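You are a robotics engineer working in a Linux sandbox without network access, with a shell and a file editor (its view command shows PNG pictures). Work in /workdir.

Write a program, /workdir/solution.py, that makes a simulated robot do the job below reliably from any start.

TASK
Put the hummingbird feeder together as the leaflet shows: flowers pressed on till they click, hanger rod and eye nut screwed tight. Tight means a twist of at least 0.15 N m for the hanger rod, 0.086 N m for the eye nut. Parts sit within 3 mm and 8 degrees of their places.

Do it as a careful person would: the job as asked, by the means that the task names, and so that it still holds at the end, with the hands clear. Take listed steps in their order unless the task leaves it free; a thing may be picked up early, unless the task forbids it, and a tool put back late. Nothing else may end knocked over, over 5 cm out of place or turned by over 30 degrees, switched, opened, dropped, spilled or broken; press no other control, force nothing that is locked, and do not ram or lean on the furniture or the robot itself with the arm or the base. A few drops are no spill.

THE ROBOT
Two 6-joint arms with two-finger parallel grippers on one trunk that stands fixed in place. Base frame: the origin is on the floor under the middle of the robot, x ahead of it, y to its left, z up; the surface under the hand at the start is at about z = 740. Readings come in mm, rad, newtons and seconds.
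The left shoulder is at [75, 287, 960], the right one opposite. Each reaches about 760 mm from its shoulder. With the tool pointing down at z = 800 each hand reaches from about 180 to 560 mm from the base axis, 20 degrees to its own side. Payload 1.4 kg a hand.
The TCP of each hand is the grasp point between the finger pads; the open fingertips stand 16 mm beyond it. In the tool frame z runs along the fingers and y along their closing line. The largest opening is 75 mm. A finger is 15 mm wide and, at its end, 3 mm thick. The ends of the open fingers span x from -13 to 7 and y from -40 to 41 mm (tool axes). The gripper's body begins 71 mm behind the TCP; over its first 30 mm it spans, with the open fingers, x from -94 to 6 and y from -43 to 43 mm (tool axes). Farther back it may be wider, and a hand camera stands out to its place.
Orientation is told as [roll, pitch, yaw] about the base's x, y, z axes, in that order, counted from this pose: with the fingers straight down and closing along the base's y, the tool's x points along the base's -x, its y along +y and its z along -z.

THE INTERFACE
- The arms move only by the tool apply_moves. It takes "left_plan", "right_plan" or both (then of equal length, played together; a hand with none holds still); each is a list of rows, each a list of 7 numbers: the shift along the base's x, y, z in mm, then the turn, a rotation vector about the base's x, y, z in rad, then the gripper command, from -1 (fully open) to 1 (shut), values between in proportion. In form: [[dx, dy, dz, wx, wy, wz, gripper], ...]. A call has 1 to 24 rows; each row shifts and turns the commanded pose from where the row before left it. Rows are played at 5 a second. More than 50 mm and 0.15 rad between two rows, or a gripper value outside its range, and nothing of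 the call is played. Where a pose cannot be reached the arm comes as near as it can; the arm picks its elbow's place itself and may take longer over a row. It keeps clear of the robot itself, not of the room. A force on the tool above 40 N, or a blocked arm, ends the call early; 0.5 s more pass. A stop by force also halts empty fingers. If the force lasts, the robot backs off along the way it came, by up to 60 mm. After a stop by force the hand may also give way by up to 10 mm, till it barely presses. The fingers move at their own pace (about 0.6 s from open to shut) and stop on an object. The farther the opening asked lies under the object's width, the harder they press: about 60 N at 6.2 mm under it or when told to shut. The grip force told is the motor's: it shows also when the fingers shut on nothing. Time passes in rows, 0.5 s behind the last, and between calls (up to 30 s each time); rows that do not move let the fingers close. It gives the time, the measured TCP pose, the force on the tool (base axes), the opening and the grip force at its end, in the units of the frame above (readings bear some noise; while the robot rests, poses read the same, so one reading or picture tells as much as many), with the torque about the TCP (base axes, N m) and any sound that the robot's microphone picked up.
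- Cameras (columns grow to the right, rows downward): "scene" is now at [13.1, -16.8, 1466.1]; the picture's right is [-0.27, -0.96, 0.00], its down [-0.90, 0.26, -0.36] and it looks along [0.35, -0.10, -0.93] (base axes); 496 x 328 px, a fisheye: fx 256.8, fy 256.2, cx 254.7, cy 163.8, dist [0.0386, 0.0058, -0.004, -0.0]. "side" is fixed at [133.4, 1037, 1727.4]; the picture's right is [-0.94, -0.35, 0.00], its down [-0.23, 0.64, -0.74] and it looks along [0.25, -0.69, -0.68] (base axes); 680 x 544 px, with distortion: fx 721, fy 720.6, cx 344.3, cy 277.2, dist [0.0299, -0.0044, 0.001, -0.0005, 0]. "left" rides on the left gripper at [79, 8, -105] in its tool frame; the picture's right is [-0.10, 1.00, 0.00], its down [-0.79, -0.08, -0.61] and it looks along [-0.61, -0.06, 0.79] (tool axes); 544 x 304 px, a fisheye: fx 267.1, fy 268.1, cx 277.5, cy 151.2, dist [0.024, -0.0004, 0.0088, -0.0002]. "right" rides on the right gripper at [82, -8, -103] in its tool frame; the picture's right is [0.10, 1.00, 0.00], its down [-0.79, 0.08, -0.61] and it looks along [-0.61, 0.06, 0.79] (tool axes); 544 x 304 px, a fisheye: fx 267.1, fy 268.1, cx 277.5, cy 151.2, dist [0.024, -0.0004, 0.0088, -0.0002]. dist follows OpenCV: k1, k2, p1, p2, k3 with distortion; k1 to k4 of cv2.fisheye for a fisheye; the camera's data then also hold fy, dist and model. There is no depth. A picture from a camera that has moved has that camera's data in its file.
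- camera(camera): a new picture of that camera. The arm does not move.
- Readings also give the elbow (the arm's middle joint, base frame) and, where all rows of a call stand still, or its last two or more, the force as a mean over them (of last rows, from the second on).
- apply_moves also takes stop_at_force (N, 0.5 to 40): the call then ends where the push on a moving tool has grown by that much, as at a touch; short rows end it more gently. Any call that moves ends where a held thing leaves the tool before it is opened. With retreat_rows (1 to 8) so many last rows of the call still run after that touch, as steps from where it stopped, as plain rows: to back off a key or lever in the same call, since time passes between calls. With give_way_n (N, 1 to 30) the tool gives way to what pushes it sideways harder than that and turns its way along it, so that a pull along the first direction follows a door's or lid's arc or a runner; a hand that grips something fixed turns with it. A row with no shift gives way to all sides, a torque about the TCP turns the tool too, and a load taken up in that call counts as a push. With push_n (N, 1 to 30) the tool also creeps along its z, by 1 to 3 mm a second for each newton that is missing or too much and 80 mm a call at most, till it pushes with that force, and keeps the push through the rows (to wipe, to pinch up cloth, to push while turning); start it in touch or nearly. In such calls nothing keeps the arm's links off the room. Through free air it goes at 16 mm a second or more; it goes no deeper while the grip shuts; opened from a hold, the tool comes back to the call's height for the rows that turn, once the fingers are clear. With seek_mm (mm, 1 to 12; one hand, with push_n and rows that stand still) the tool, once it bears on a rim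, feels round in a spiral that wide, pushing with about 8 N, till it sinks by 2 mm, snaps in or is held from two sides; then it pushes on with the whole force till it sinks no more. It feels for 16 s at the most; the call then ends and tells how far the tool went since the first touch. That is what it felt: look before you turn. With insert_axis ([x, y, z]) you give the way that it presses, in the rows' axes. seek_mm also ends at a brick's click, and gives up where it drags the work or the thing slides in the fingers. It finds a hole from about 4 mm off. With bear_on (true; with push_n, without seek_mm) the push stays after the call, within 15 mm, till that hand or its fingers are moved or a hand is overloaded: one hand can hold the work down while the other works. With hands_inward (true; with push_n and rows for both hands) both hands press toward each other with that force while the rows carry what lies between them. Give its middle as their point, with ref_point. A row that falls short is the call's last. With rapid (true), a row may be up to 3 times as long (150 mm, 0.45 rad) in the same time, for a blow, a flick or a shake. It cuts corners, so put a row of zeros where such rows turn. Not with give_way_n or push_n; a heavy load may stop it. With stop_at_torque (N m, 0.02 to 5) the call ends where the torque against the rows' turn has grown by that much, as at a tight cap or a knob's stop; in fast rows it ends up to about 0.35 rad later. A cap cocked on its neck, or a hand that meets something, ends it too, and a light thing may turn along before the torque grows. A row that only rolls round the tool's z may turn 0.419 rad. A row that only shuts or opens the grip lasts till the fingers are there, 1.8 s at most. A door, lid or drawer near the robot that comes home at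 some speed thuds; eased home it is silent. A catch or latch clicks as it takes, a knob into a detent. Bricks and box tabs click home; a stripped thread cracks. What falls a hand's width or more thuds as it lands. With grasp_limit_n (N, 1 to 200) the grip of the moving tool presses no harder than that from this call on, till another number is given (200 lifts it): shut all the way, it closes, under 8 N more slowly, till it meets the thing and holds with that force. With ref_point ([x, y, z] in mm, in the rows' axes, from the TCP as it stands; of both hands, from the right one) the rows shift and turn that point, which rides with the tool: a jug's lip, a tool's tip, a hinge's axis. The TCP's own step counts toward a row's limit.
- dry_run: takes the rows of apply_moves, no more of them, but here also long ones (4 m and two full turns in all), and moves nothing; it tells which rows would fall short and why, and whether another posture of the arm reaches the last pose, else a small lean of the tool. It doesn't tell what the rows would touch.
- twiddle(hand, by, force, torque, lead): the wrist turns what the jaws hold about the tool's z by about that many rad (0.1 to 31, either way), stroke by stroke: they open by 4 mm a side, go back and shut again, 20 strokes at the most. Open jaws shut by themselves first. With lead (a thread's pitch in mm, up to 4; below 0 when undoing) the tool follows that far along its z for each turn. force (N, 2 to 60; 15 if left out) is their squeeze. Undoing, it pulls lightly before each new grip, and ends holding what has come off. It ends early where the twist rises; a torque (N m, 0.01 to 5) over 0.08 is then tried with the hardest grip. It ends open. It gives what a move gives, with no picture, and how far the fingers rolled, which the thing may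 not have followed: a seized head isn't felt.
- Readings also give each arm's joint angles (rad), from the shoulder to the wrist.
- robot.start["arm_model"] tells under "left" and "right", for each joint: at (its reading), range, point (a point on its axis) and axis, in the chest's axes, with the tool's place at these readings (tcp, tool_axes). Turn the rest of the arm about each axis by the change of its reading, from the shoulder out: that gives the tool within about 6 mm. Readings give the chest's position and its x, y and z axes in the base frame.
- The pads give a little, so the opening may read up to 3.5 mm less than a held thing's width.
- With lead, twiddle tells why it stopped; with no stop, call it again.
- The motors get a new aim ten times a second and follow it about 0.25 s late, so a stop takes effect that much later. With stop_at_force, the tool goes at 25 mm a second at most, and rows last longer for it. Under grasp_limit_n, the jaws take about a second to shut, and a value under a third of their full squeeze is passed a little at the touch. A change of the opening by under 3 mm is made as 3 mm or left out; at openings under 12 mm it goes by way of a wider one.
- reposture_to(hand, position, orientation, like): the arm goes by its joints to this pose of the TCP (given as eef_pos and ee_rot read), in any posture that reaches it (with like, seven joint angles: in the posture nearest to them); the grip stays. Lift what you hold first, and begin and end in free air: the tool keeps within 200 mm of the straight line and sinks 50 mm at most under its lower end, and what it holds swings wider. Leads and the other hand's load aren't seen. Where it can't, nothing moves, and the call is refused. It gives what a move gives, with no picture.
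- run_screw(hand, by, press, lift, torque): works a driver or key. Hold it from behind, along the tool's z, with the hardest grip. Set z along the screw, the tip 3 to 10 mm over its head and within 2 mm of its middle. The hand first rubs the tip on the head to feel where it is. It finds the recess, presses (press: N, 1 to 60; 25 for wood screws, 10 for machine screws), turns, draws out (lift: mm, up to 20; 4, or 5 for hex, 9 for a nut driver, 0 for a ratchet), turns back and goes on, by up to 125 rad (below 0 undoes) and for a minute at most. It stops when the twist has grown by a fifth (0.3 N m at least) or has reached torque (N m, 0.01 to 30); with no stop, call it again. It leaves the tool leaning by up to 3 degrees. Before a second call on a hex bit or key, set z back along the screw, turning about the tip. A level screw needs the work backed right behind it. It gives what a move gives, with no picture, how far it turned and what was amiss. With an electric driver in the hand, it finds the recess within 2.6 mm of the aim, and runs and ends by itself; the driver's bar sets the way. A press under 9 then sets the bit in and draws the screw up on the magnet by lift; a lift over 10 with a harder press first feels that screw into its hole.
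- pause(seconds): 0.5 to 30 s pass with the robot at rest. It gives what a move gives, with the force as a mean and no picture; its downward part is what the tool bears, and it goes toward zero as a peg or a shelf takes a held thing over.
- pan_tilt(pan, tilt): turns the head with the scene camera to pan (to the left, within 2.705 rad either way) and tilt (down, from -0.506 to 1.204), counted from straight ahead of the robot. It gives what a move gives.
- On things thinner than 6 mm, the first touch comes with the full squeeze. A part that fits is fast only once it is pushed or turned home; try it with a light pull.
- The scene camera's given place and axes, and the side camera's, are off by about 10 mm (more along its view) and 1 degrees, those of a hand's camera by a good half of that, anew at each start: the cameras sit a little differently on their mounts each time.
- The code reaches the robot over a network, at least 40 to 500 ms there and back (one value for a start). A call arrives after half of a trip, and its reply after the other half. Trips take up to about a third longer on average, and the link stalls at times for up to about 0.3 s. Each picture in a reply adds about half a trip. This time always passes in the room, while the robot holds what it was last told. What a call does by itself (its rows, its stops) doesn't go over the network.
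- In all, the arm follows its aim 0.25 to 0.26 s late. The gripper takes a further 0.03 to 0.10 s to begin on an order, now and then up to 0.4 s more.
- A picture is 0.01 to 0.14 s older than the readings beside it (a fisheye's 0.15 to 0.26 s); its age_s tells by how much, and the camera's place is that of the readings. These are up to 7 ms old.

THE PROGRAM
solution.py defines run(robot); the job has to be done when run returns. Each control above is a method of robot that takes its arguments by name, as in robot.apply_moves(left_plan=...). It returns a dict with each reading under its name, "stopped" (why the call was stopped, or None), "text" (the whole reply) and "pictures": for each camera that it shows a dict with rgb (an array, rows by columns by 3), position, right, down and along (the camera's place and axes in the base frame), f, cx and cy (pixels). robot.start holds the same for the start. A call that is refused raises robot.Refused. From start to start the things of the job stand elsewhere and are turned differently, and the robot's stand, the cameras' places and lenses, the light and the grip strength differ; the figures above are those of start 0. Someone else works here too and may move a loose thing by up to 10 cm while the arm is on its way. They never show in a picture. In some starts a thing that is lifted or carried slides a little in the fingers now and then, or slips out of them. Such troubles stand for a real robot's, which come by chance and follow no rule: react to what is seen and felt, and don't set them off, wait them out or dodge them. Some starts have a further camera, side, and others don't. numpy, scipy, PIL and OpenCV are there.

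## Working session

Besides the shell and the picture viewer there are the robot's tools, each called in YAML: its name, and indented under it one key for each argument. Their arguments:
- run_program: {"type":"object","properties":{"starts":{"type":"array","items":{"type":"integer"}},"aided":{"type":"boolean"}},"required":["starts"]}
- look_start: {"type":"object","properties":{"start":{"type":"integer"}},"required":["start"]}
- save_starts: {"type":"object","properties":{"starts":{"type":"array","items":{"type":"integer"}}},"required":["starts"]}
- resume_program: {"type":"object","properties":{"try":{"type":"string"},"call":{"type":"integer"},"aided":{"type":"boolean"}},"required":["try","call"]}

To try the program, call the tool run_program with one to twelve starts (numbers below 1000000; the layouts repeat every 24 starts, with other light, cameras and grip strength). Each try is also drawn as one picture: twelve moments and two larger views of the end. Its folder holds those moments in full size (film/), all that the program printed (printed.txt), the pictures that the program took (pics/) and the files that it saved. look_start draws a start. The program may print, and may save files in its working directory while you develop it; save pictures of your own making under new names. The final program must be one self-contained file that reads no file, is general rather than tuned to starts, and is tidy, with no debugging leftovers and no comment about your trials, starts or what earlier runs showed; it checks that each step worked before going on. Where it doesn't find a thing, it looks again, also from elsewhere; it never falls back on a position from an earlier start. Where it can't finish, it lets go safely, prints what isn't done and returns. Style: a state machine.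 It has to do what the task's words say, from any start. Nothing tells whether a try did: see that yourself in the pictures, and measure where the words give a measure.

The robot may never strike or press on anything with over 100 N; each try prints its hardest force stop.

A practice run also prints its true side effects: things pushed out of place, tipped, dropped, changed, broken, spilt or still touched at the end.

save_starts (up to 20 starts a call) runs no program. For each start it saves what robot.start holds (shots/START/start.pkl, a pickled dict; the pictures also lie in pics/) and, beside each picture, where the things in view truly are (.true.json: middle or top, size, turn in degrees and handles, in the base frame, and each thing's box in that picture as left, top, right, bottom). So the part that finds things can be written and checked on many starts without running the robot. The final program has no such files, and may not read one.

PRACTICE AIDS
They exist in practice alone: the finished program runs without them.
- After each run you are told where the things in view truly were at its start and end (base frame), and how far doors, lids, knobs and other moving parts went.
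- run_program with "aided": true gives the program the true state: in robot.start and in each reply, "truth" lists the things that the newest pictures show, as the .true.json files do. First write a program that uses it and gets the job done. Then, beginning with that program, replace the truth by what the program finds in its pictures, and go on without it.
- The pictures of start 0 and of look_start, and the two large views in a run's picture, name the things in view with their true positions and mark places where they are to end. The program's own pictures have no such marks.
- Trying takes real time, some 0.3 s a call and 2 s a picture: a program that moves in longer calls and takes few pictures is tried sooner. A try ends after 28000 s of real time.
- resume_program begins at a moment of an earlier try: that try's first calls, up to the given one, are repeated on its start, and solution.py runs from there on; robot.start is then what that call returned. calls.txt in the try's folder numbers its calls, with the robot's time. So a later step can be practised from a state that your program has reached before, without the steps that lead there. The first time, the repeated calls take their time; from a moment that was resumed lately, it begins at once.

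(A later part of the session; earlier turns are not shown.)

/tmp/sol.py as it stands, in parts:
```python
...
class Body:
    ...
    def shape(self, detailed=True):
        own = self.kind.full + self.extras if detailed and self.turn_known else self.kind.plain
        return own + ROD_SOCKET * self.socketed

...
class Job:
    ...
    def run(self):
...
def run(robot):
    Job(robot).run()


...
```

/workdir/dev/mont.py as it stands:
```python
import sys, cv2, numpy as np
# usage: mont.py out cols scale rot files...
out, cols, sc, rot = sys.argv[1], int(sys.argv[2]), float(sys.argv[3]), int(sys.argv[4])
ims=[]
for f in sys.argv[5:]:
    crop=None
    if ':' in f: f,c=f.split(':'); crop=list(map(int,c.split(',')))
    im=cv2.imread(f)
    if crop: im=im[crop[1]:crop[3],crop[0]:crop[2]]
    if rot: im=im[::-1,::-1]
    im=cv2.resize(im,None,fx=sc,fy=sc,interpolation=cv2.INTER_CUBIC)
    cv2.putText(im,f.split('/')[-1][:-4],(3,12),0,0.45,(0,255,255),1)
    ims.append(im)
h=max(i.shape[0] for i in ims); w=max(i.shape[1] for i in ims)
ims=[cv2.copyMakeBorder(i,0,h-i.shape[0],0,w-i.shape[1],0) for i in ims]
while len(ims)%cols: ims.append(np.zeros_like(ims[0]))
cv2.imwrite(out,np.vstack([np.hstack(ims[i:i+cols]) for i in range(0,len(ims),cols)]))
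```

run_program:
  starts: [412,413,414,415,416,417,418,419,420,421,422,423]

```text
start 412: the program ran to its end; ended at 1656 s after 712 calls; force stops 0; side effects: none; picture: runs/044_start412/film.png
truly, at the start (base frame, mm): nectar dish middle [426.0, -44.0, 776.0], turned -91.0 degrees; perch ring middle [369.0, 199.0, 750.0], turned -176.0 degrees; feeder cover middle [500.0, -243.0, 752.0], turned -2.0 degrees; rain guard middle [345.0, 439.0, 757.0], turned -6.0 degrees; ant moat middle [392.0, -449.0, 752.0], turned -11.0 degrees; feeding flower middle [541.0, -107.0, 749.0], turned -51.0 degrees; feeding flower middle [345.0, -237.0, 749.0], turned 157.0 degrees; feeding flower middle [619.0, -36.0, 749.0], turned 176.0 degrees; feeding flower middle [629.0, -92.0, 749.0], turned -1.0 degrees; feeding flower middle [421.0, -354.0, 749.0], turned -5.0 degrees; hanger rod middle [568.0, 225.0, 797.0], turned -65.0 degrees; eye nut middle [603.0, 393.0, 748.0], turned -64.0 degrees; drilled block middle [580.0, 198.0, 746.0], turned -65.0 degrees
truly, at the end (base frame, mm): nectar dish middle [293.0, 9.0, 776.0], turned -167.0 degrees; perch ring middle [293.0, 9.0, 774.0], turned 67.0 degrees; feeder cover middle [292.0, 9.0, 788.0], turned -53.0 degrees; rain guard middle [292.0, 9.0, 853.0], turned -142.0 degrees; ant moat middle [293.0, 9.0, 881.0], turned -26.0 degrees; feeding flower middle [336.0, 10.0, 794.0], turned -46.0 degrees; feeding flower middle [307.0, -33.0, 794.0], turned 163.0 degrees; feeding flower middle [305.0, 51.0, 794.0], turned 126.0 degrees; feeding flower middle [256.0, 34.0, 794.0], turned -136.0 degrees; feeding flower middle [257.0, -18.0, 794.0], turned -49.0 degrees; hanger rod middle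 [293.0, 9.0, 852.0], turned 165.0 degrees; eye nut middle [293.0, 9.0, 918.0], turned 7.0 degrees
The feeder is put together.

start 413: the program ran to its end; ended at 1616 s after 773 calls; force stops 0; side effects: none; picture: runs/044_start413/film.png
truly, at the start (base frame, mm): nectar dish middle [488.0, 7.0, 776.0], turned -91.0 degrees; perch ring middle [494.0, 206.0, 750.0], turned -87.0 degrees; feeder cover middle [532.0, -207.0, 752.0], turned -99.0 degrees; rain guard middle [382.0, 409.0, 757.0], turned -5.0 degrees; ant moat middle [625.0, -353.0, 752.0], turned 156.0 degrees; feeding flower middle [341.0, -101.0, 749.0], turned -24.0 degrees; feeding flower middle [369.0, -7.0, 749.0], turned 157.0 degrees; feeding flower middle [329.0, -238.0, 749.0], turned -25.0 degrees; feeding flower middle [335.0, -422.0, 749.0], turned -44.0 degrees; feeding flower middle [459.0, -483.0, 749.0], turned 155.0 degrees; hanger rod middle [699.0, 340.0, 797.0], turned -119.0 degrees; eye nut middle [694.0, 420.0, 748.0], turned 83.0 degrees
truly, at the end (base frame, mm): nectar dish middle [295.0, 76.0, 776.0], turned 160.0 degrees; perch ring middle [296.0, 76.0, 774.0], turned 153.0 degrees; feeder cover middle [295.0, 77.0, 788.0], turned -106.0 degrees; rain guard middle [295.0, 76.0, 853.0], turned -123.0 degrees; ant moat middle [295.0, 76.0, 881.0], turned 71.0 degrees; feeding flower middle [293.0, 121.0, 794.0], turned -66.0 degrees; feeding flower middle [336.0, 92.0, 794.0], turned 91.0 degrees; feeding flower middle [253.0, 89.0, 794.0], turned -136.0 degrees; feeding flower middle [270.0, 40.0, 794.0], turned -56.0 degrees; feeding flower middle [322.0, 42.0, 794.0], turned -145.0 degrees; hanger rod middle [295.0, 76.0, 852.0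], turned -164.0 degrees; eye nut middle [295.0, 76.0, 918.0], turned -178.0 degrees
The feeder is put together.

start 414: the program ran to its end; ended at 1652 s after 773 calls; force stops 0; side effects: none; picture: runs/044_start414/film.png
truly, at the start (base frame, mm): nectar dish middle [596.0, 98.0, 776.0], turned -8.0 degrees; perch ring middle [572.0, 325.0, 750.0], turned -89.0 degrees; feeder cover middle [317.0, 62.0, 752.0], turned 129.0 degrees; rain guard middle [493.0, 532.0, 757.0], turned 169.0 degrees; ant moat middle [447.0, -185.0, 752.0], turned 158.0 degrees; feeding flower middle [562.0, -330.0, 749.0], turned -157.0 degrees; feeding flower middle [533.0, -101.0, 749.0], turned 151.0 degrees; feeding flower middle [468.0, -252.0, 749.0], turned -61.0 degrees; feeding flower middle [669.0, -134.0, 749.0], turned -77.0 degrees; feeding flower middle [366.0, -224.0, 749.0], turned -122.0 degrees; hanger rod middle [729.0, 408.0, 797.0], turned -96.0 degrees; eye nut middle [265.0, 220.0, 748.0], turned -16.0 degrees
truly, at the end (base frame, mm): nectar dish middle [303.0, 0.0, 776.0], turned -109.0 degrees; perch ring middle [303.0, -1.0, 774.0], turned 92.0 degrees; feeder cover middle [303.0, 0.0, 788.0], turned 56.0 degrees; rain guard middle [302.0, 0.0, 853.0], turned -57.0 degrees; ant moat middle [302.0, 0.0, 881.0], turned 123.0 degrees; feeding flower middle [259.0, -2.0, 794.0], turned 44.0 degrees; feeding flower middle [339.0, -24.0, 794.0], turned 69.0 degrees; feeding flower middle [337.0, 27.0, 794.0], turned -119.0 degrees; feeding flower middle [287.0, 41.0, 794.0], turned -78.0 degrees; feeding flower middle [291.0, -42.0, 794.0], turned -146.0 degrees; hanger rod middle [303.0, 0.0, 852.0], turned -125.0 degrees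; eye nut middle [303.0, 0.0, 918.0], turned 10.0 degrees
The feeder is put together.

start 415: the program ran to its end; ended at 1740 s after 862 calls; force stops 0; side effects: none; picture: runs/044_start415/film.png
truly, at the start (base frame, mm): nectar dish middle [420.0, 45.0, 776.0], turned 111.0 degrees; perch ring middle [494.0, 277.0, 750.0], turned -80.0 degrees; feeder cover middle [512.0, -139.0, 752.0], turned -172.0 degrees; rain guard middle [554.0, 508.0, 757.0], turned 102.0 degrees; ant moat middle [344.0, -436.0, 752.0], turned -93.0 degrees; feeding flower middle [529.0, -270.0, 749.0], turned 133.0 degrees; feeding flower middle [271.0, -185.0, 749.0], turned -98.0 degrees; feeding flower middle [563.0, 18.0, 749.0], turned -139.0 degrees; feeding flower middle [346.0, -271.0, 749.0], turned -122.0 degrees; feeding flower middle [505.0, -331.0, 749.0], turned 145.0 degrees; hanger rod middle [702.0, 373.0, 797.0], turned -108.0 degrees; eye nut middle [584.0, 102.0, 748.0], turned -61.0 degrees
truly, at the end (base frame, mm): nectar dish middle [300.0, 0.0, 776.0], turned 45.0 degrees; perch ring middle [301.0, 0.0, 774.0], turned -163.0 degrees; feeder cover middle [300.0, 0.0, 788.0], turned 125.0 degrees; rain guard middle [300.0, 0.0, 853.0], turned -99.0 degrees; ant moat middle [300.0, 0.0, 881.0], turned -64.0 degrees; feeding flower middle [256.0, 0.0, 794.0], turned 116.0 degrees; feeding flower middle [335.0, -27.0, 794.0], turned -77.0 degrees; feeding flower middle [336.0, 25.0, 794.0], turned -161.0 degrees; feeding flower middle [287.0, 42.0, 794.0], turned -111.0 degrees; feeding flower middle [286.0, -42.0, 794.0], turned 126.0 degrees; hanger rod middle [300.0, 0.0, 852.0], turned -112.0 degrees; eye nut middle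 [300.0, 0.0, 918.0], turned 98.0 degrees
Trouble: the hanger rod is not to be seen where it should be.
Trouble: the hanger rod is not to be seen where it should be.
Trouble: the hanger rod is not to be seen where it should be.
Trouble: stopped in row 16 (right hand): the held thing left the tool; the commanded pose is now the measured one.
The feeder is put together.

start 416: the program ran to its end; ended at 1677 s after 783 calls; force stops 0; side effects: none; picture: runs/044_start416/film.png
truly, at the start (base frame, mm): nectar dish middle [316.0, 41.0, 776.0], turned 102.0 degrees; perch ring middle [424.0, 278.0, 750.0], turned -18.0 degrees; feeder cover middle [633.0, -351.0, 752.0], turned 33.0 degrees; rain guard middle [422.0, 494.0, 757.0], turned -173.0 degrees; ant moat middle [489.0, -209.0, 752.0], turned 85.0 degrees; feeding flower middle [586.0, -185.0, 749.0], turned 157.0 degrees; feeding flower middle [621.0, -130.0, 749.0], turned -26.0 degrees; feeding flower middle [519.0, -109.0, 749.0], turned 133.0 degrees; feeding flower middle [403.0, -374.0, 749.0], turned 112.0 degrees; feeding flower middle [478.0, 12.0, 749.0], turned 34.0 degrees; hanger rod middle [605.0, 359.0, 797.0], turned -94.0 degrees; eye nut middle [584.0, -13.0, 748.0], turned 18.0 degrees; drilled block middle [603.0, 329.0, 746.0], turned -94.0 degrees
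truly, at the end (base frame, mm): nectar dish middle [331.0, 37.0, 776.0], turned 29.0 degrees; perch ring middle [332.0, 38.0, 774.0], turned -121.0 degrees; feeder cover middle [331.0, 37.0, 788.0], turned 10.0 degrees; rain guard middle [331.0, 37.0, 853.0], turned 8.0 degrees; ant moat middle [331.0, 36.0, 881.0], turned -8.0 degrees; feeding flower middle [292.0, 16.0, 794.0], turned 84.0 degrees; feeding flower middle [299.0, 67.0, 794.0], turned -11.0 degrees; feeding flower middle [350.0, 77.0, 794.0], turned 169.0 degrees; feeding flower middle [338.0, -6.0, 794.0], turned 132.0 degrees; feeding flower middle [374.0, 31.0, 794.0], turned 67.0 degrees; hanger rod middle [331.0, 37.0, 852.0], turned -121.0 degrees; eye nut middle [331.0, 37.0, 918.0], turned 15.0 degrees
The feeder is put together.

start 417: the program ran to its end; ended at 1646 s after 810 calls; force stops 0; side effects: none; picture: runs/044_start417/film.png
truly, at the start (base frame, mm): nectar dish middle [539.0, 44.0, 776.0], turned -92.0 degrees; perch ring middle [518.0, 237.0, 750.0], turned -89.0 degrees; feeder cover middle [495.0, -142.0, 752.0], turned -99.0 degrees; rain guard middle [431.0, 480.0, 757.0], turned -36.0 degrees; ant moat middle [338.0, -287.0, 752.0], turned -31.0 degrees; feeding flower middle [292.0, -187.0, 749.0], turned 75.0 degrees; feeding flower middle [336.0, 6.0, 749.0], turned -144.0 degrees; feeding flower middle [660.0, -72.0, 749.0], turned -110.0 degrees; feeding flower middle [655.0, -258.0, 749.0], turned -50.0 degrees; feeding flower middle [477.0, -315.0, 749.0], turned 160.0 degrees; hanger rod middle [698.0, 384.0, 797.0], turned -79.0 degrees; eye nut middle [750.0, 310.0, 748.0], turned 155.0 degrees
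truly, at the end (base frame, mm): nectar dish middle [305.0, -1.0, 776.0], turned 155.0 degrees; perch ring middle [306.0, 0.0, 774.0], turned 157.0 degrees; feeder cover middle [305.0, 0.0, 788.0], turned -161.0 degrees; rain guard middle [305.0, 0.0, 853.0], turned 157.0 degrees; ant moat middle [305.0, 0.0, 881.0], turned -25.0 degrees; feeding flower middle [341.0, -25.0, 794.0], turned -74.0 degrees; feeding flower middle [340.0, 26.0, 794.0], turned 116.0 degrees; feeding flower middle [261.0, -2.0, 794.0], turned 143.0 degrees; feeding flower middle [292.0, -43.0, 794.0], turned -73.0 degrees; feeding flower middle [290.0, 41.0, 794.0], turned 159.0 degrees; hanger rod middle [305.0, -1.0, 852.0], turned -121.0 degrees; eye nut middle [305.0, -1.0, 918.0], turned 175.0 degrees
The feeder is put together.

start 418: the program ran to its end; ended at 1554 s after 791 calls; force stops 0; side effects: none; picture: runs/044_start418/film.png
truly, at the start (base frame, mm): nectar dish middle [420.0, 99.0, 776.0], turned -9.0 degrees; perch ring middle [534.0, 304.0, 750.0], turned -94.0 degrees; feeder cover middle [411.0, -78.0, 752.0], turned 95.0 degrees; rain guard middle [387.0, 523.0, 757.0], turned 171.0 degrees; ant moat middle [641.0, 72.0, 752.0], turned -92.0 degrees; feeding flower middle [503.0, -217.0, 749.0], turned -39.0 degrees; feeding flower middle [569.0, -84.0, 749.0], turned -160.0 degrees; feeding flower middle [479.0, -399.0, 749.0], turned -120.0 degrees; feeding flower middle [355.0, -205.0, 749.0], turned -8.0 degrees; feeding flower middle [518.0, -273.0, 749.0], turned -40.0 degrees; hanger rod middle [764.0, 404.0, 797.0], turned -97.0 degrees; eye nut middle [583.0, 468.0, 748.0], turned 122.0 degrees
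truly, at the end (base frame, mm): nectar dish middle [297.0, 90.0, 776.0], turned -101.0 degrees; perch ring middle [297.0, 91.0, 774.0], turned 152.0 degrees; feeder cover middle [297.0, 91.0, 788.0], turned 34.0 degrees; rain guard middle [297.0, 91.0, 853.0], turned 58.0 degrees; ant moat middle [297.0, 91.0, 881.0], turned -154.0 degrees; feeding flower middle [299.0, 135.0, 794.0], turned -50.0 degrees; feeding flower middle [339.0, 102.0, 794.0], turned 100.0 degrees; feeding flower middle [269.0, 56.0, 794.0], turned -145.0 degrees; feeding flower middle [321.0, 54.0, 794.0], turned 5.0 degrees; feeding flower middle [256.0, 106.0, 794.0], turned -174.0 degrees; hanger rod middle [297.0, 90.0, 852.0], turned -121.0 degrees; eye nut middle [297.0, 90.0, 918.0], turned 17.0 degrees
Trouble: stopped in row 9 (left hand): the held thing left the tool; the commanded pose is now the measured one.
The feeder is put together.

start 419: the program ran to its end; ended at 1671 s after 827 calls; force stops 0; side effects: none; picture: runs/044_start419/film.png
truly, at the start (base frame, mm): nectar dish middle [404.0, -135.0, 776.0], turned 170.0 degrees; perch ring middle [560.0, 105.0, 750.0], turned -90.0 degrees; feeder cover middle [611.0, -91.0, 752.0], turned -72.0 degrees; rain guard middle [382.0, 325.0, 757.0], turned 122.0 degrees; ant moat middle [423.0, -544.0, 752.0], turned 86.0 degrees; feeding flower middle [553.0, -396.0, 749.0], turned -141.0 degrees; feeding flower middle [432.0, -294.0, 749.0], turned -26.0 degrees; feeding flower middle [705.0, -264.0, 749.0], turned -45.0 degrees; feeding flower middle [498.0, -433.0, 749.0], turned -35.0 degrees; feeding flower middle [598.0, -295.0, 749.0], turned 102.0 degrees; hanger rod middle [691.0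, 295.0, 797.0], turned -88.0 degrees; eye nut middle [759.0, 246.0, 748.0], turned -162.0 degrees
truly, at the end (base frame, mm): nectar dish middle [305.0, 0.0, 776.0], turned 120.0 degrees; perch ring middle [305.0, 1.0, 774.0], turned 92.0 degrees; feeder cover middle [305.0, 0.0, 788.0], turned -119.0 degrees; rain guard middle [305.0, 0.0, 853.0], turned -46.0 degrees; ant moat middle [305.0, 0.0, 881.0], turned -153.0 degrees; feeding flower middle [313.0, 44.0, 794.0], turned 123.0 degrees; feeding flower middle [323.0, -39.0, 794.0], turned -2.0 degrees; feeding flower middle [273.0, -30.0, 794.0], turned -89.0 degrees; feeding flower middle [266.0, 21.0, 794.0], turned -146.0 degrees; feeding flower middle [348.0, 6.0, 794.0], turned 33.0 degrees; hanger rod middle [305.0, 0.0, 852.0], turned -98.0 degrees; eye nut middle [305.0, 0.0, 918.0], turned 125.0 degrees
The feeder is put together.

start 420: the program ran to its end; ended at 1762 s after 787 calls; force stops 0; side effects: none; picture: runs/044_start420/film.png
truly, at the start (base frame, mm): nectar dish middle [452.0, 81.0, 776.0], turned -91.0 degrees; perch ring middle [502.0, 276.0, 750.0], turned -92.0 degrees; feeder cover middle [489.0, -115.0, 752.0], turned -75.0 degrees; rain guard middle [432.0, 522.0, 757.0], turned 32.0 degrees; ant moat middle [660.0, -126.0, 752.0], turned 49.0 degrees; feeding flower middle [564.0, 7.0, 749.0], turned 86.0 degrees; feeding flower middle [299.0, 3.0, 749.0], turned -99.0 degrees; feeding flower middle [400.0, -402.0, 749.0], turned -84.0 degrees; feeding flower middle [555.0, -376.0, 749.0], turned 48.0 degrees; feeding flower middle [337.0, -176.0, 749.0], turned -118.0 degrees; hanger rod middle [620.0, 503.0, 797.0], turned -94.0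 degrees; eye nut middle [686.0, 330.0, 748.0], turned -111.0 degrees; drilled block middle [618.0, 473.0, 746.0], turned -94.0 degrees
truly, at the end (base frame, mm): nectar dish middle [302.0, 4.0, 776.0], turned 171.0 degrees; perch ring middle [302.0, 5.0, 774.0], turned 168.0 degrees; feeder cover middle [301.0, 4.0, 788.0], turned -129.0 degrees; rain guard middle [302.0, 4.0, 853.0], turned -53.0 degrees; ant moat middle [302.0, 4.0, 881.0], turned 38.0 degrees; feeding flower middle [317.0, 45.0, 794.0], turned -13.0 degrees; feeding flower middle [345.0, 2.0, 794.0], turned -141.0 degrees; feeding flower middle [267.0, 32.0, 794.0], turned -98.0 degrees; feeding flower middle [264.0, -20.0, 794.0], turned -52.0 degrees; feeding flower middle [313.0, -38.0, 794.0], turned -133.0 degrees; hanger rod middle [302.0, 4.0, 852.0], turned -146.0 degrees; eye nut middle [302.0, 4.0, 918.0], turned -179.0 degrees
Trouble: stopped in row 7 (left hand): the held thing left the tool; the commanded pose is now the measured one.
The feeder is put together.

start 421: the program ran to its end; ended at 1806 s after 763 calls; force stops 0; side effects: none; picture: runs/044_start421/film.png
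truly, at the start (base frame, mm): nectar dish middle [479.0, -59.0, 776.0], turned -178.0 degrees; perch ring middle [468.0, 132.0, 750.0], turned 2.0 degrees; feeder cover middle [302.0, -158.0, 752.0], turned 85.0 degrees; rain guard middle [308.0, 389.0, 757.0], turned 75.0 degrees; ant moat middle [514.0, -337.0, 752.0], turned 47.0 degrees; feeding flower middle [433.0, -526.0, 749.0], turned -91.0 degrees; feeding flower middle [666.0, -281.0, 749.0], turned -120.0 degrees; feeding flower middle [372.0, -377.0, 749.0], turned -91.0 degrees; feeding flower middle [525.0, -411.0, 749.0], turned -145.0 degrees; feeding flower middle [650.0, -438.0, 749.0], turned 180.0 degrees; hanger rod middle [597.0, 356.0, 797.0], turned -101.0 degrees; eye nut middle [616.0, -71.0, 748.0], turned 73.0 degrees
truly, at the end (base frame, mm): nectar dish middle [302.0, 38.0, 776.0], turned 121.0 degrees; perch ring middle [301.0, 39.0, 774.0], turned -86.0 degrees; feeder cover middle [301.0, 39.0, 788.0], turned 23.0 degrees; rain guard middle [302.0, 39.0, 853.0], turned -36.0 degrees; ant moat middle [302.0, 38.0, 881.0], turned -12.0 degrees; feeding flower middle [311.0, 81.0, 794.0], turned -72.0 degrees; feeding flower middle [318.0, -2.0, 794.0], turned -104.0 degrees; feeding flower middle [268.0, 10.0, 794.0], turned -130.0 degrees; feeding flower middle [345.0, 42.0, 794.0], turned -162.0 degrees; feeding flower middle [263.0, 61.0, 794.0], turned -158.0 degrees; eye nut middle [302.0, 38.0, 918.0], turned 8.0 degrees
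The feeder is put together.

start 422: the program ran to its end; ended at 1713 s after 791 calls; force stops 0; side effects: none; picture: runs/044_start422/film.png
truly, at the start (base frame, mm): nectar dish middle [515.0, 120.0, 776.0], turned -89.0 degrees; perch ring middle [510.0, 305.0, 750.0], turned -90.0 degrees; feeder cover middle [344.0, -108.0, 752.0], turned 96.0 degrees; rain guard middle [378.0, 557.0, 757.0], turned 80.0 degrees; ant moat middle [567.0, -304.0, 752.0], turned 177.0 degrees; feeding flower middle [387.0, 110.0, 749.0], turned 122.0 degrees; feeding flower middle [575.0, -218.0, 749.0], turned 166.0 degrees; feeding flower middle [385.0, -220.0, 749.0], turned 18.0 degrees; feeding flower middle [635.0, -131.0, 749.0], turned 149.0 degrees; feeding flower middle [633.0, -61.0, 749.0], turned 173.0 degrees; hanger rod middle [634.0, 509.0, 797.0], turned -106.0 degrees; eye nut middle [327.0, 280.0, 748.0], turned 5.0 degrees
truly, at the end (base frame, mm): nectar dish middle [301.0, 75.0, 776.0], turned 171.0 degrees; perch ring middle [301.0, 76.0, 774.0], turned 162.0 degrees; feeder cover middle [300.0, 75.0, 788.0], turned 9.0 degrees; rain guard middle [301.0, 75.0, 853.0], turned -47.0 degrees; ant moat middle [300.0, 75.0, 881.0], turned 50.0 degrees; feeding flower middle [344.0, 69.0, 794.0], turned 47.0 degrees; feeding flower middle [261.0, 55.0, 794.0], turned -138.0 degrees; feeding flower middle [269.0, 106.0, 794.0], turned 157.0 degrees; feeding flower middle [320.0, 115.0, 794.0], turned 123.0 degrees; hanger rod middle [301.0, 75.0, 852.0], turned -151.0 degrees; eye nut middle [301.0, 75.0, 918.0], turned -170.0 degrees
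The feeder is put together.

start 423: the program ran to its end; ended at 1616 s after 783 calls; force stops 0; side effects: none; picture: runs/044_start423/film.png
truly, at the start (base frame, mm): nectar dish middle [428.0, -42.0, 776.0], turned -180.0 degrees; perch ring middle [509.0, 174.0, 750.0], turned -88.0 degrees; feeder cover middle [708.0, -436.0, 752.0], turned -13.0 degrees; rain guard middle [390.0, 384.0, 757.0], turned 175.0 degrees; ant moat middle [433.0, -171.0, 752.0], turned 40.0 degrees; feeding flower middle [453.0, -304.0, 749.0], turned -114.0 degrees; feeding flower middle [542.0, -113.0, 749.0], turned -9.0 degrees; feeding flower middle [355.0, -374.0, 749.0], turned 161.0 degrees; feeding flower middle [550.0, -9.0, 749.0], turned -157.0 degrees; feeding flower middle [549.0, -247.0, 749.0], turned -139.0 degrees; hanger rod middle [725.0, 281.0, 797.0], turned -83.0 degrees; eye nut middle [636.0, 389.0, 748.0], turned -60.0 degrees
truly, at the end (base frame, mm): nectar dish middle [311.0, -5.0, 776.0], turned 64.0 degrees; perch ring middle [312.0, -5.0, 774.0], turned 82.0 degrees; feeder cover middle [312.0, -4.0, 788.0], turned -77.0 degrees; rain guard middle [311.0, -4.0, 853.0], turned -6.0 degrees; ant moat middle [311.0, -5.0, 881.0], turned 24.0 degrees; feeding flower middle [341.0, 29.0, 794.0], turned -165.0 degrees; feeding flower middle [352.0, -22.0, 794.0], turned -32.0 degrees; feeding flower middle [269.0, -14.0, 794.0], turned 93.0 degrees; feeding flower middle [308.0, -48.0, 794.0], turned 165.0 degrees; feeding flower middle [289.0, 33.0, 794.0], turned 133.0 degrees; hanger rod middle [311.0, -5.0, 852.0], turned -155.0 degrees; eye nut middle [311.0, -5.0, 918.0], turned -171.0 degrees
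Trouble: the cover is not to be seen where it should be.
The feeder is put together.
```

```bash
cd /workdir; cat dev/upics.py; ls runs/044_start415/film; ls runs/044_start415/pics | head -5; cat dev/blk.py
```

```text
# untraced runs: upics.py cols scale run:call,call ... (nearest camera call at or before) -> /tmp/m.png
import sys,os,subprocess
fs=[]
for a in sys.argv[3:]:
    run,ns=a.split(':'); d='/workdir/runs/'+run
    C=[int(l.split()[0]) for l in open(d+'/calls.txt') if l.split()[3]=='camera']
    P=sorted((p for p in os.listdir(d+'/pics') if p.endswith('png') and not p.startswith('000')),key=lambda p:int(p.split('_')[0]))
    for n in ns.split(','): fs.append(d+'/pics/'+[p for c,p in zip(C,P) if c<=int(n)][-1])
subprocess.run(['python','/workdir/dev/mont.py','/tmp/m.png',sys.argv[1],sys.argv[2],'0']+fs)
00_0s.png
01_46s.png
02_98s.png
03_160s.png
04_256s.png
05_402s.png
06_621s.png
07_770s.png
08_949s.png
09_1175s.png
10_1448s.png
11_1740s.png
000_left.json
000_left.png
000_right.json
000_right.png
000_scene.json
# top-view crops round the block at the end, with its outline as seen at the start
import sys,glob,os; sys.path.insert(0,'/workdir/dev')
from seg import *
import cv2
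T=[]
for d in sorted(glob.glob(f'/workdir/runs/{sys.argv[1]}_*')):
    run=d.split('/')[-1]; L=replay.load(d); cks=sorted(int(f[:-4]) for f in os.listdir(d+'/ck')); j=load(run,cks[0])
    if j.world.block is None: continue
    sc=[r['pictures']['scene'] for n,k,r in L[1:] if n=='camera' and 'scene' in r['pictures']]; c=j.world.block[:3,3]; row=[]
    for p in (sc[0],sc[-1]):
        v=j.sight.view('scene',replay.pic(p)); cam=j.world.camera_frame(v)[0]
        g=np.stack(np.meshgrid(np.arange(130,-130,-1.),np.arange(130,-130,-1.),indexing='ij'),-1); P=np.dstack([g+c[:2],np.full(g.shape[:2],750.)])
        im=np.uint8(S.sample(v.rgb,v.project(S.act(S.inv(cam),P))))[...,::-1].copy(); cv2.drawMarker(im,(130,130),(255,0,0)); row.append(im)
    im=np.hstack(row); cv2.putText(im,run[9:],(4,20),0,.7,(0,0,255),2); T.append(im)
T+=[T[0]*0]*(-len(T)%3); cv2.imwrite('/tmp/m.png',np.vstack([np.hstack(T[i:i+3]) for i in range(0,len(T),3)]))
```

View /workdir/runs/044_start415/film.png

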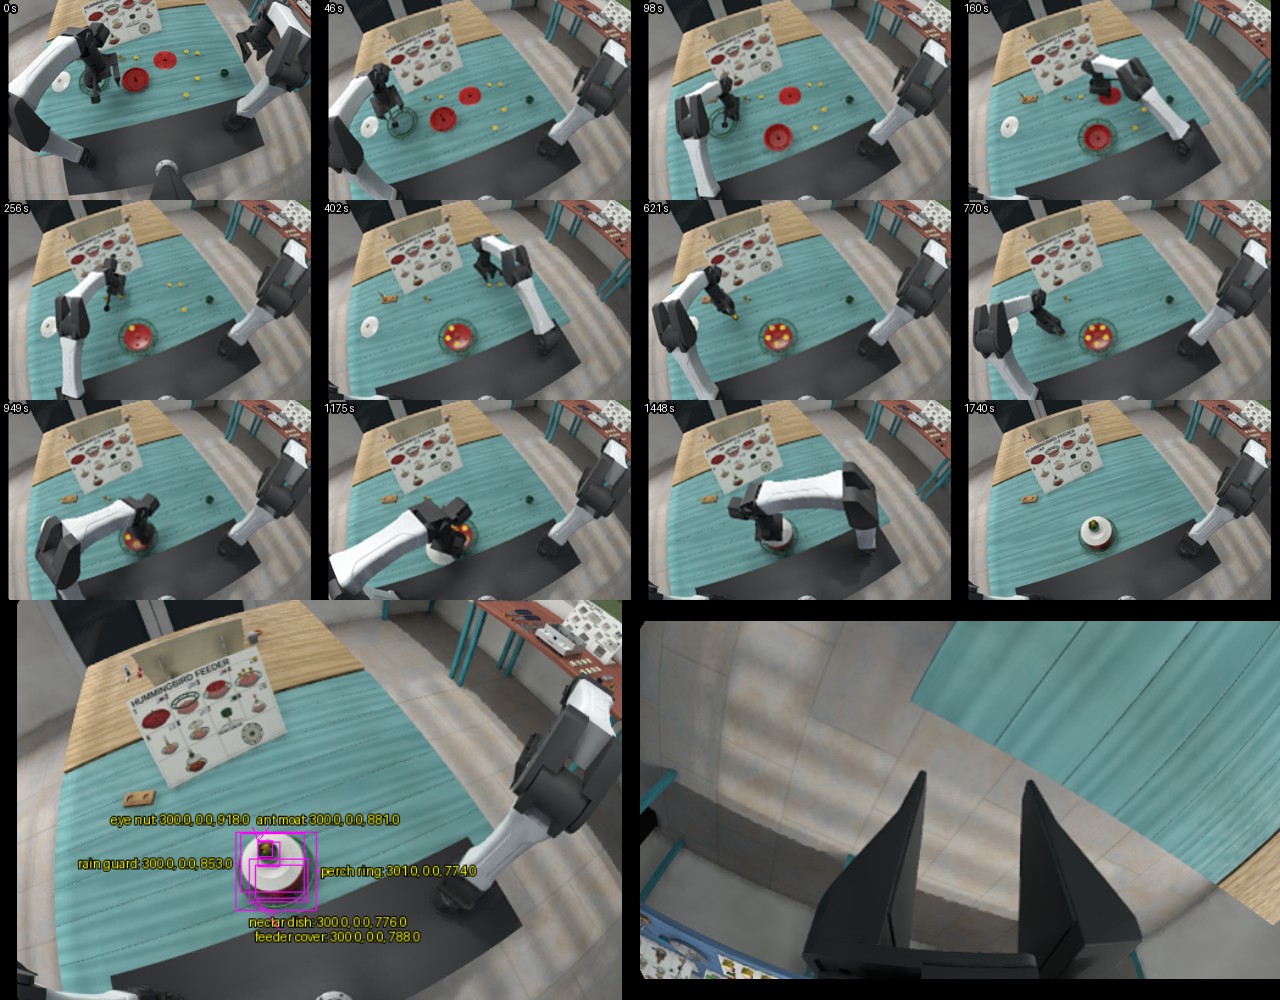

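```bash
cd /workdir && awk '$2>690 && $2<900 && $4=="camera"{printf "%s(%s) ",$1,$2}' runs/044_start415/calls.txt; echo; N=$(awk '$2>690 && $2<880 && $4=="camera"{printf "%s,",$1}' runs/044_start415/calls.txt | sed 's/,$//'); python dev/upics.py 5 0.55 044_start415:$N
```

```text
386(697.6) 388(701.2) 391(705.5) 393(707.8) 395(710.3) 402(720.1) 405(731.1) 410(743.8) 415(753.2) 418(758.2) 421(762.5) 423(764.8) 425(767.4) 431(775.9) 433(780.8) 436(784.7) 451(821.9) 462(850.0) 473(877.7) 
```

View /tmp/m.png

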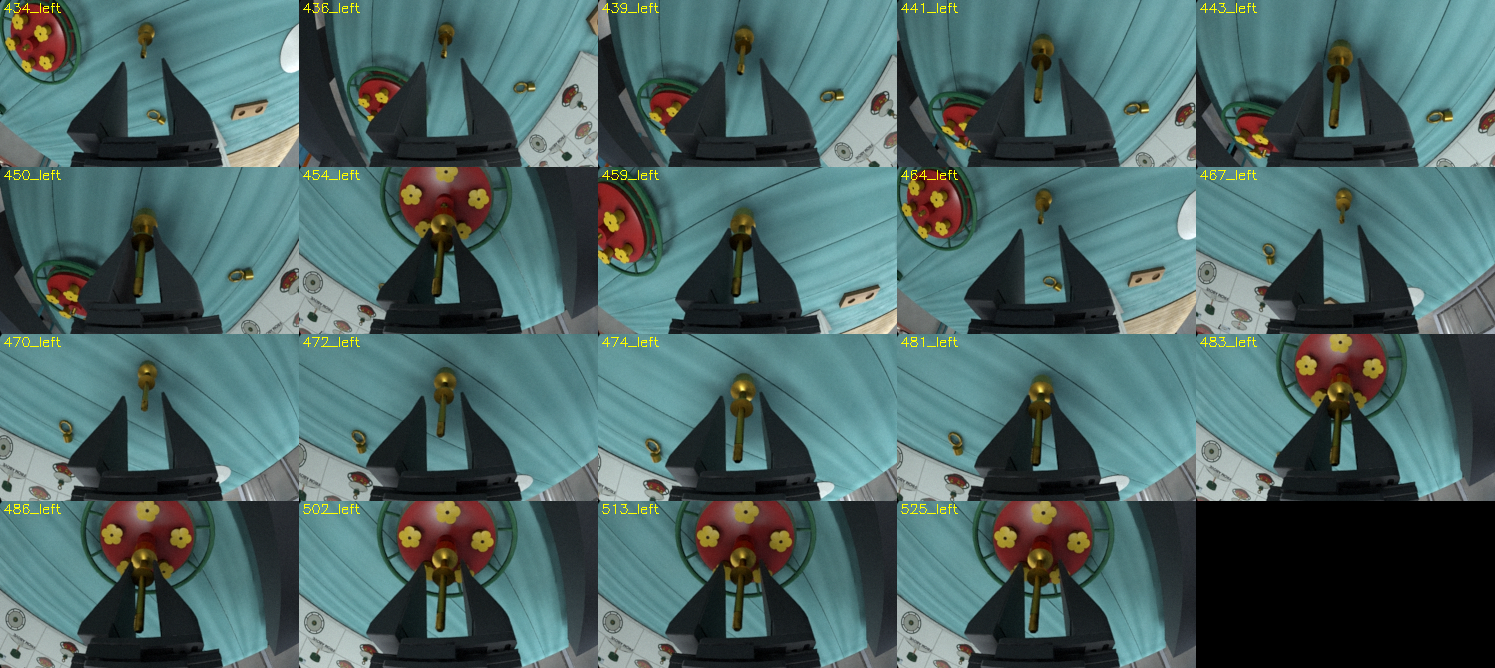

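```bash
cd /workdir && cat src/p5_sight.py | sed -n 1,140p; for r in runs/04[12]_start* runs/039_start*; do echo -n "$(basename $r) "; grep -A1 "FIT rod" $r/trace.txt | grep -o "rod:[0-9./X]*" | tr '\n' ' '; echo; done | column -c 200
```

```text
# ---------------------------------------------------------------- finding and following the parts

GRID = 4.0
PLANE = np.stack(np.meshgrid(np.arange(-120, 1000, GRID), np.arange(-880, 880, GRID), indexing="ij"), -1)
WITHIN_REACH = ((np.hypot(PLANE[..., 0] - 60, abs(PLANE[..., 1]) - 300) < 840)
                & ((PLANE[..., 0] > 195) | (abs(PLANE[..., 1]) > 460)))
RESTING = np.array([1, 1, 0, 0, 0, 0])
FIRM = np.array([0, 0, 0.1, 0.002, 0.002, 0])
SPIN = np.array([0, 0, 0, 0, 0, 1])
# How a part may shift in the fingers, with z along its weight: a little, far downward, or any way.
SLIDES = np.array([[0.6, 0.2, 1.5, 0.01, 0.03, 0.02], [0.6, 0.3, 9, 0.02, 0.04, 0.03], [3, 0.9, 6, 0.06, 0.3, 0.09]])
SWING = np.array([0, 0, 0, 0, 0.07, 0])
GOOD_FIT = 0.5


def table_map(view, camera, image, height):
    """An image seen from straight above, for what lies at this height over the table; 0 where it is hidden."""
    uv = view.project(act(inv(camera), np.dstack([PLANE, np.full(PLANE.shape[:2], TABLE_Z + height)])))
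    return sample(image, uv) * view.shows(uv)


def from_above(camera, spot):
    """Whether a camera looks down on a spot steeply enough to tell how far off it is."""
    return unit(camera[:3, 3] - [*spot, TABLE_Z])[2] > 0.45


def mean_over(image, mask):
    return cv2.filter2D(np.float32(image), -1, np.float32(mask) / mask.sum(), borderType=cv2.BORDER_CONSTANT)


def offsets(extent):
    steps = np.arange(-int(extent / GRID), int(extent / GRID) + 1) * GRID
    return np.stack(np.meshgrid(steps, steps, indexing="ij"), -1)


def band(inner, outer):
    distance = np.linalg.norm(offsets(outer), axis=-1)
    return (distance >= inner) & (distance <= outer)


class Sight:
    """Turns pictures into knowledge of the world."""

    def __init__(self, world):
        self.world = world
        self.disproved = []
        self.table_colour = dict.fromkeys(("scene", *SIDES), np.log([103.0, 148.0, 147.0]))

    def view(self, name, picture, opening=None):
        view = View(picture, self.table_colour[name])
        view.name, self.table_colour[name] = name, view.table_colour
        if name not in SIDES:
            view.told = pose(np.array([picture[axis] for axis in ("right", "down", "along")]).T, picture["position"])
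            self.world.P[World.HEAD, World.HEAD] += np.diag([1.0] * 3 + [0.002 ** 2] * 3)
        elif opening is not None:
            hide_hand(view, inv(self.world.chains[name].mount()), opening)
        return view

    def locate_camera(self, view, opening):
        """Finds the camera's place on the hand from the empty fingers."""
        world, side = self.world, view.name
        still = np.zeros((6, len(world.P)))
        mount = world.chains[side].mount(), world.rows(world.mount_slot(side), np.eye(6))
        T, H = world.relative(mount, (pose(), still))
        fit = Fit(view, lambda now: finger_outline(view, now, opening), T, H @ world.P @ H.T)
        if fit.score > GOOD_FIT:
            world.absorb(H, fit.info, fit.pull)
        return fit.score > GOOD_FIT

    def around(self, camera, body, T):
        """The solids of the other things that may overlap this part in the picture."""
        centre, solids = act(T, body.kind.middle), []
        if self.world.block is not None and not body.socketed:
            solids.append((BLOCK, inv(camera) @ self.world.block))
        for other in self.world.known():
            M = inv(camera) @ self.world.pose(other)
            middle = act(M, other.kind.middle)
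            room = body.kind.span / norm(centre) + other.kind.span / norm(middle)
            apart = other is not body and not (other.buried and body.extras)
            if apart and norm(unit(middle) - unit(centre)) < 1.3 * room:
                solids += placed(other.shape(norm(middle) < 330), M)
        return solids

    def fit(self, view, camera, body, T, covariance):
        distance = norm(act(T, body.kind.middle))
        spacing = max(2 * distance / view.focal[0], body.kind.radius / 14)
        shape, others = body.shape(distance < 330 or body.kind is not FLOWER), self.around(camera, body, T)
        return Fit(view, lambda now: outline(view, shape, now, others, spacing), T, covariance)

    def observe(self, view, body, doubt=None):
        """Fits a part near where it is expected, with this further doubt, and learns from it if it is there.

        Returns True if it is, False if it is plainly not, and None if the picture can't tell.
        """
        world = self.world
        camera = world.camera_frame(view)
        T, H = world.relative(camera, world.body_frame(body))
        further = np.zeros((6, 6)) if doubt is None else H @ doubt
        fit = self.fit(view, camera[0], body, T, H @ world.P @ H.T + further @ further.T)
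        distance = norm(act(T, body.kind.middle))
        plain = distance < 330 and fit.count > 25
        if fit.score < GOOD_FIT or fit.surprise > 5.5:
            return False if plain else None
        world.absorb_fit(H, fit, doubt)
        body.sure |= plain and from_above(camera[0], world.pose(body)[:2, 3])
        if body.turn_matters and not body.turn_known and distance < (230 if body.kind is FLOWER else 380):
            self.find_turn(view, body)
        return True

    def find_turn(self, view, body):
        """Tries all turns of a part's spokes, pegs or petals against the picture."""
        kind, camera = body.kind, self.world.camera_frame(view)[0]
        T = inv(camera) @ self.world.pose(body)
        pixel = norm(T[:3, 3]) / view.focal[0]
        count = int(kind.period * 0.75 * kind.radius / (1.6 * pixel)) + 3
        angles = (np.arange(count) - count // 2) * kind.period / count
        details = [lathe for lathe in kind.full + body.extras if norm(lathe.T[:2, 3]) > 1]
        others = self.around(camera, body, T) + placed([lathe for lathe in kind.full if lathe not in details], T)
        scores = np.zeros(count)
        for k, angle in enumerate(angles):
            turned = T @ pose(rot_z(angle))
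            line = outline(view, details, turned, others, 2.5 * pixel)
            if len(line.points) > 15:
                offset, clear = find_edges(view, line, view.project(act(turned, line.points)), 1.6)
                scores[k] = np.mean(clear * np.exp(-0.5 * offset ** 2))
        if scores.max() > max(0.1, 1.6 * np.median(scores)):
            body.T = body.T @ pose(rot_z(angles[scores.argmax()]))
            body.turn_known = True
            self.world.blur(self.world.doubt([body], SPIN * kind.period / count, axes=body.T[:3, :3]))
            self.observe(view, body)

    def track(self, view, first=()):
        """Follows the given parts and the loose ones that are near enough; returns those that were seen."""
        world = self.world
        eye = inv(world.camera_frame(view)[0])
        sizes = {}
        for body in world.known():
            middle = act(eye @ world.pose(body), body.kind.middle)bash: column: command not found
```

```bash
cd /workdir && python - <<'E'
import cv2,glob,numpy as np
rows=[]
for s in range(412,424):
    f=sorted(glob.glob(f'runs/044_start{s}/film/*.png'))
    a=cv2.imread(sorted(p for p in glob.glob(f'runs/044_start{s}/pics/*_scene.png') if '/000_' not in p)[1]); b=cv2.imread(f[-1])
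    if s==412: print(a.shape,b.shape)
    b=cv2.resize(b,a.shape[1::-1])
    im=np.hstack([a[70:230,30:220],b[70:230,30:220]]); im=cv2.resize(im,None,fx=1.3,fy=1.3); cv2.putText(im,str(s),(4,20),0,.7,(0,0,255),2); rows.append(im)
cv2.imwrite('/tmp/blocks044.png',np.vstack([np.hstack(rows[i:i+3]) for i in range(0,12,3)]))
E
```

```text
(328, 496, 3) (400, 640, 3)
```

View /tmp/blocks044.png

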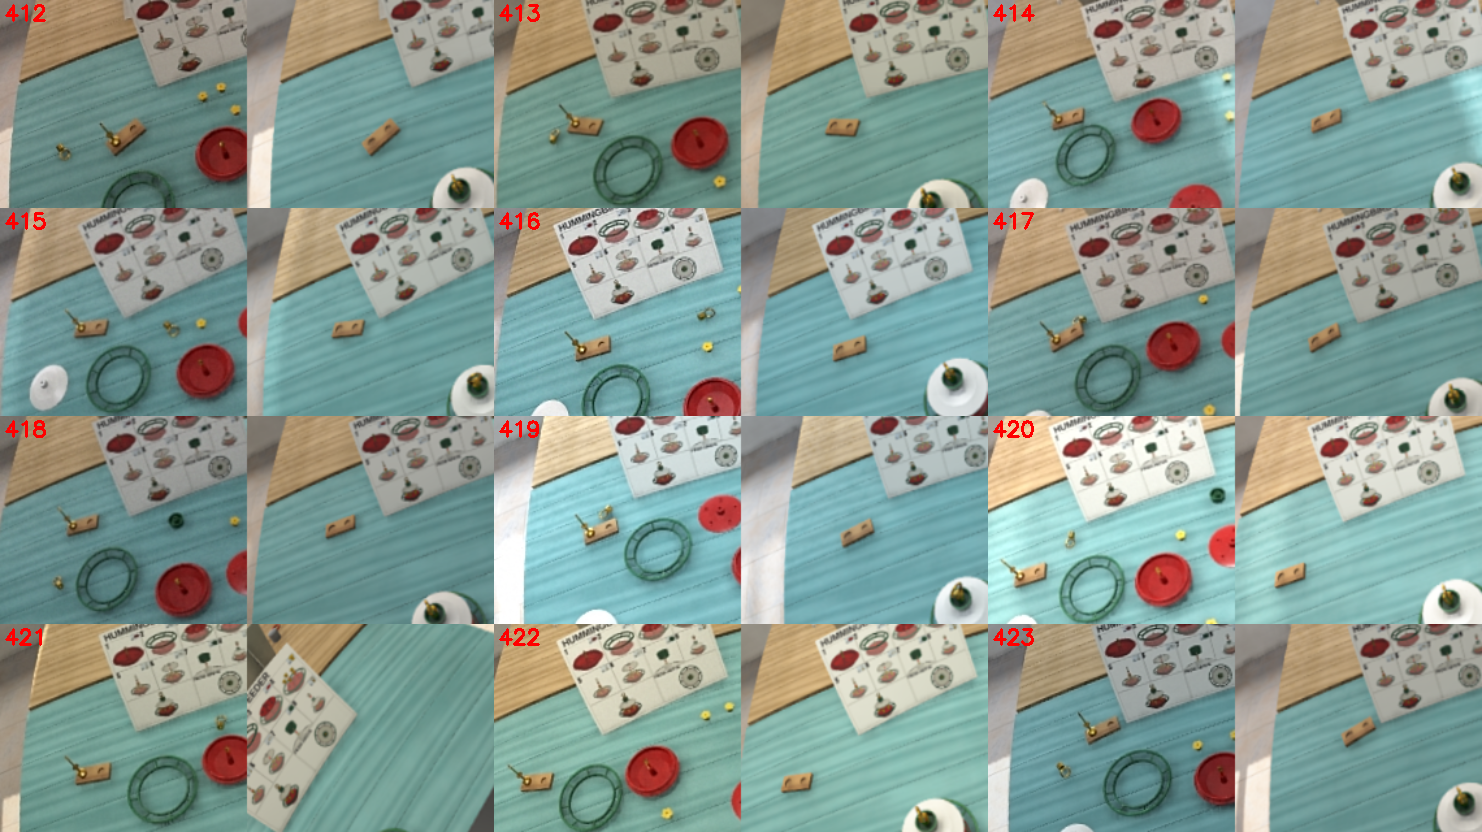

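```bash
cd /workdir && for r in runs/04[12]_start* runs/039_start*; do echo -n "$(basename $r|cut -c10-) "; grep -A1 "FIT rod" $r/trace.txt | grep -o "rod:[0-9./X]*" | cut -c5- | tr '\n' ' '; echo -n "| "; done; echo; grep pan_tilt runs/044_start421/calls.txt; ls runs/044_start421/pics/*scene.png; python - <<'E'
import glob,subprocess
fs=sorted(glob.glob('/workdir/runs/044_start421/film/*.png'))[8:]+sorted(glob.glob('/workdir/runs/044_start422/film/*.png'))[6:10]
subprocess.run(['python','/workdir/dev/mont.py','/tmp/m.png','4','0.6','0']+fs)
E
```

```text
297 0.87/169/0.3 | 321 0.81/174/0.4 | 322 0.78/172/0.2 | 323 0.80/146/1.0 | 324 0.77/155/0.4 | 325 0.66/133/1.9 | 326 0.78/192/0.4 | 328 0.73/160/0.6 | 333 0.81/154/0.4 | 345 0.76/180/0.2 | 347 0.77/183/1.3 | 369 | 327 0.78/183/0.7 | 329 0.82/167/0.4 | 330 0.73/140/0.3 | 331 0.71/182/0.3 | 332 0.75/157/0.7 | 334 0.81/135/0.4 | 335 0.72/190/0.5 | 336 0.73/164/1.0 | 337 0.71/132/0.5 | 339 0.70/187/0.4 | 340 0.78/180/0.9 | 369 0.80/165/0.5 | 295 0.75/148/0.4 | 297 0.86/171/0.4 | 312 0.73/161/0.8 | 313 0.84/136/0.5 | 314 0.78/157/0.5 | 315 0.69/154/0.8 | 316 0.56/138/2.5 | 317 0.81/169/0.6 | 318 0.75/194/0.6 | 319 0.77/169/0.2 | 320 0.72/199/0.5 | 321 | 
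3 5.9 s pan_tilt
5 10.3 s pan_tilt
280 611.2 s pan_tilt
282 614.8 s pan_tilt
284 618.0 s pan_tilt
286 621.8 s pan_tilt
runs/044_start421/pics/000_scene.png
runs/044_start421/pics/005_scene.png
runs/044_start421/pics/007_scene.png
runs/044_start421/pics/326_scene.png
runs/044_start421/pics/328_scene.png
runs/044_start421/pics/330_scene.png
runs/044_start421/pics/332_scene.png
```

View /tmp/m.png

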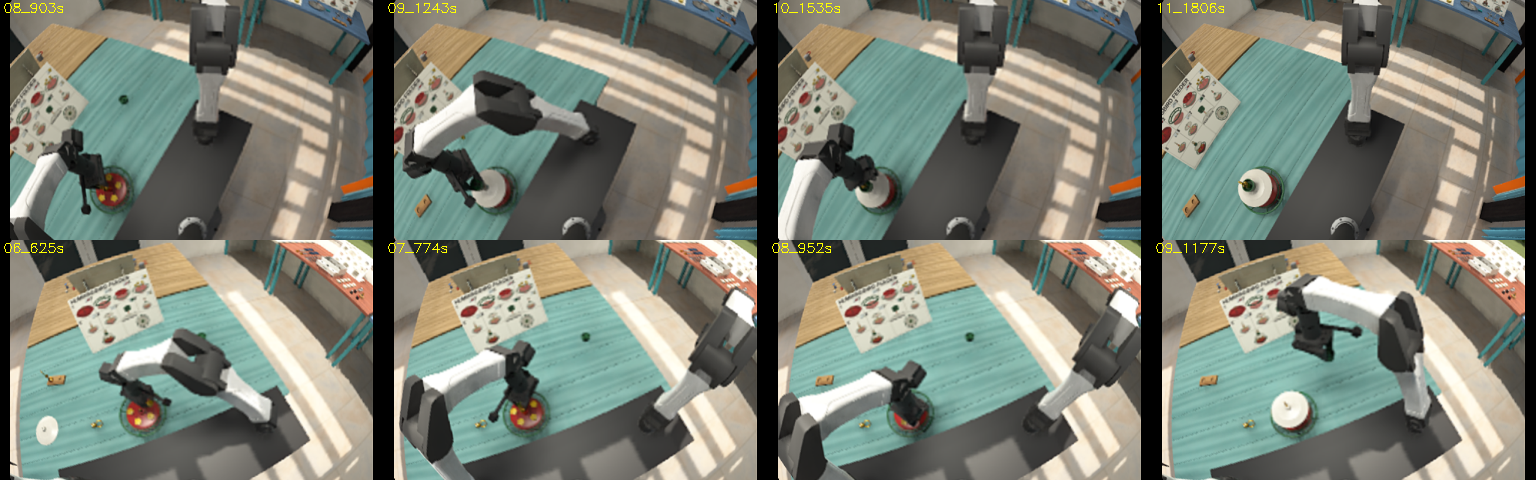

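```bash
cd /workdir && N=$(awk '$2>1060 && $2<1150 && $4=="camera"{printf "%s,",$1}' runs/044_start422/calls.txt | sed 's/,$//'); echo $N; python dev/upics.py 5 0.55 044_start422:$N; cp /tmp/m.png /tmp/m1.png; python - <<'E'
import cv2,glob,numpy as np
a=cv2.imread('/workdir/runs/044_start421/pics/332_scene.png'); b=cv2.resize(cv2.imread(sorted(glob.glob('/workdir/runs/044_start421/film/*.png'))[-1]),(496,328))
m=cv2.imread('/tmp/m1.png'); r=np.zeros((328,m.shape[1],3),np.uint8); r[:,:992]=np.hstack([a,b]); cv2.imwrite('/tmp/m.png',np.vstack([m,r]))
E
```

```text
516,520,523,525,528,531,534,542,547,550
```

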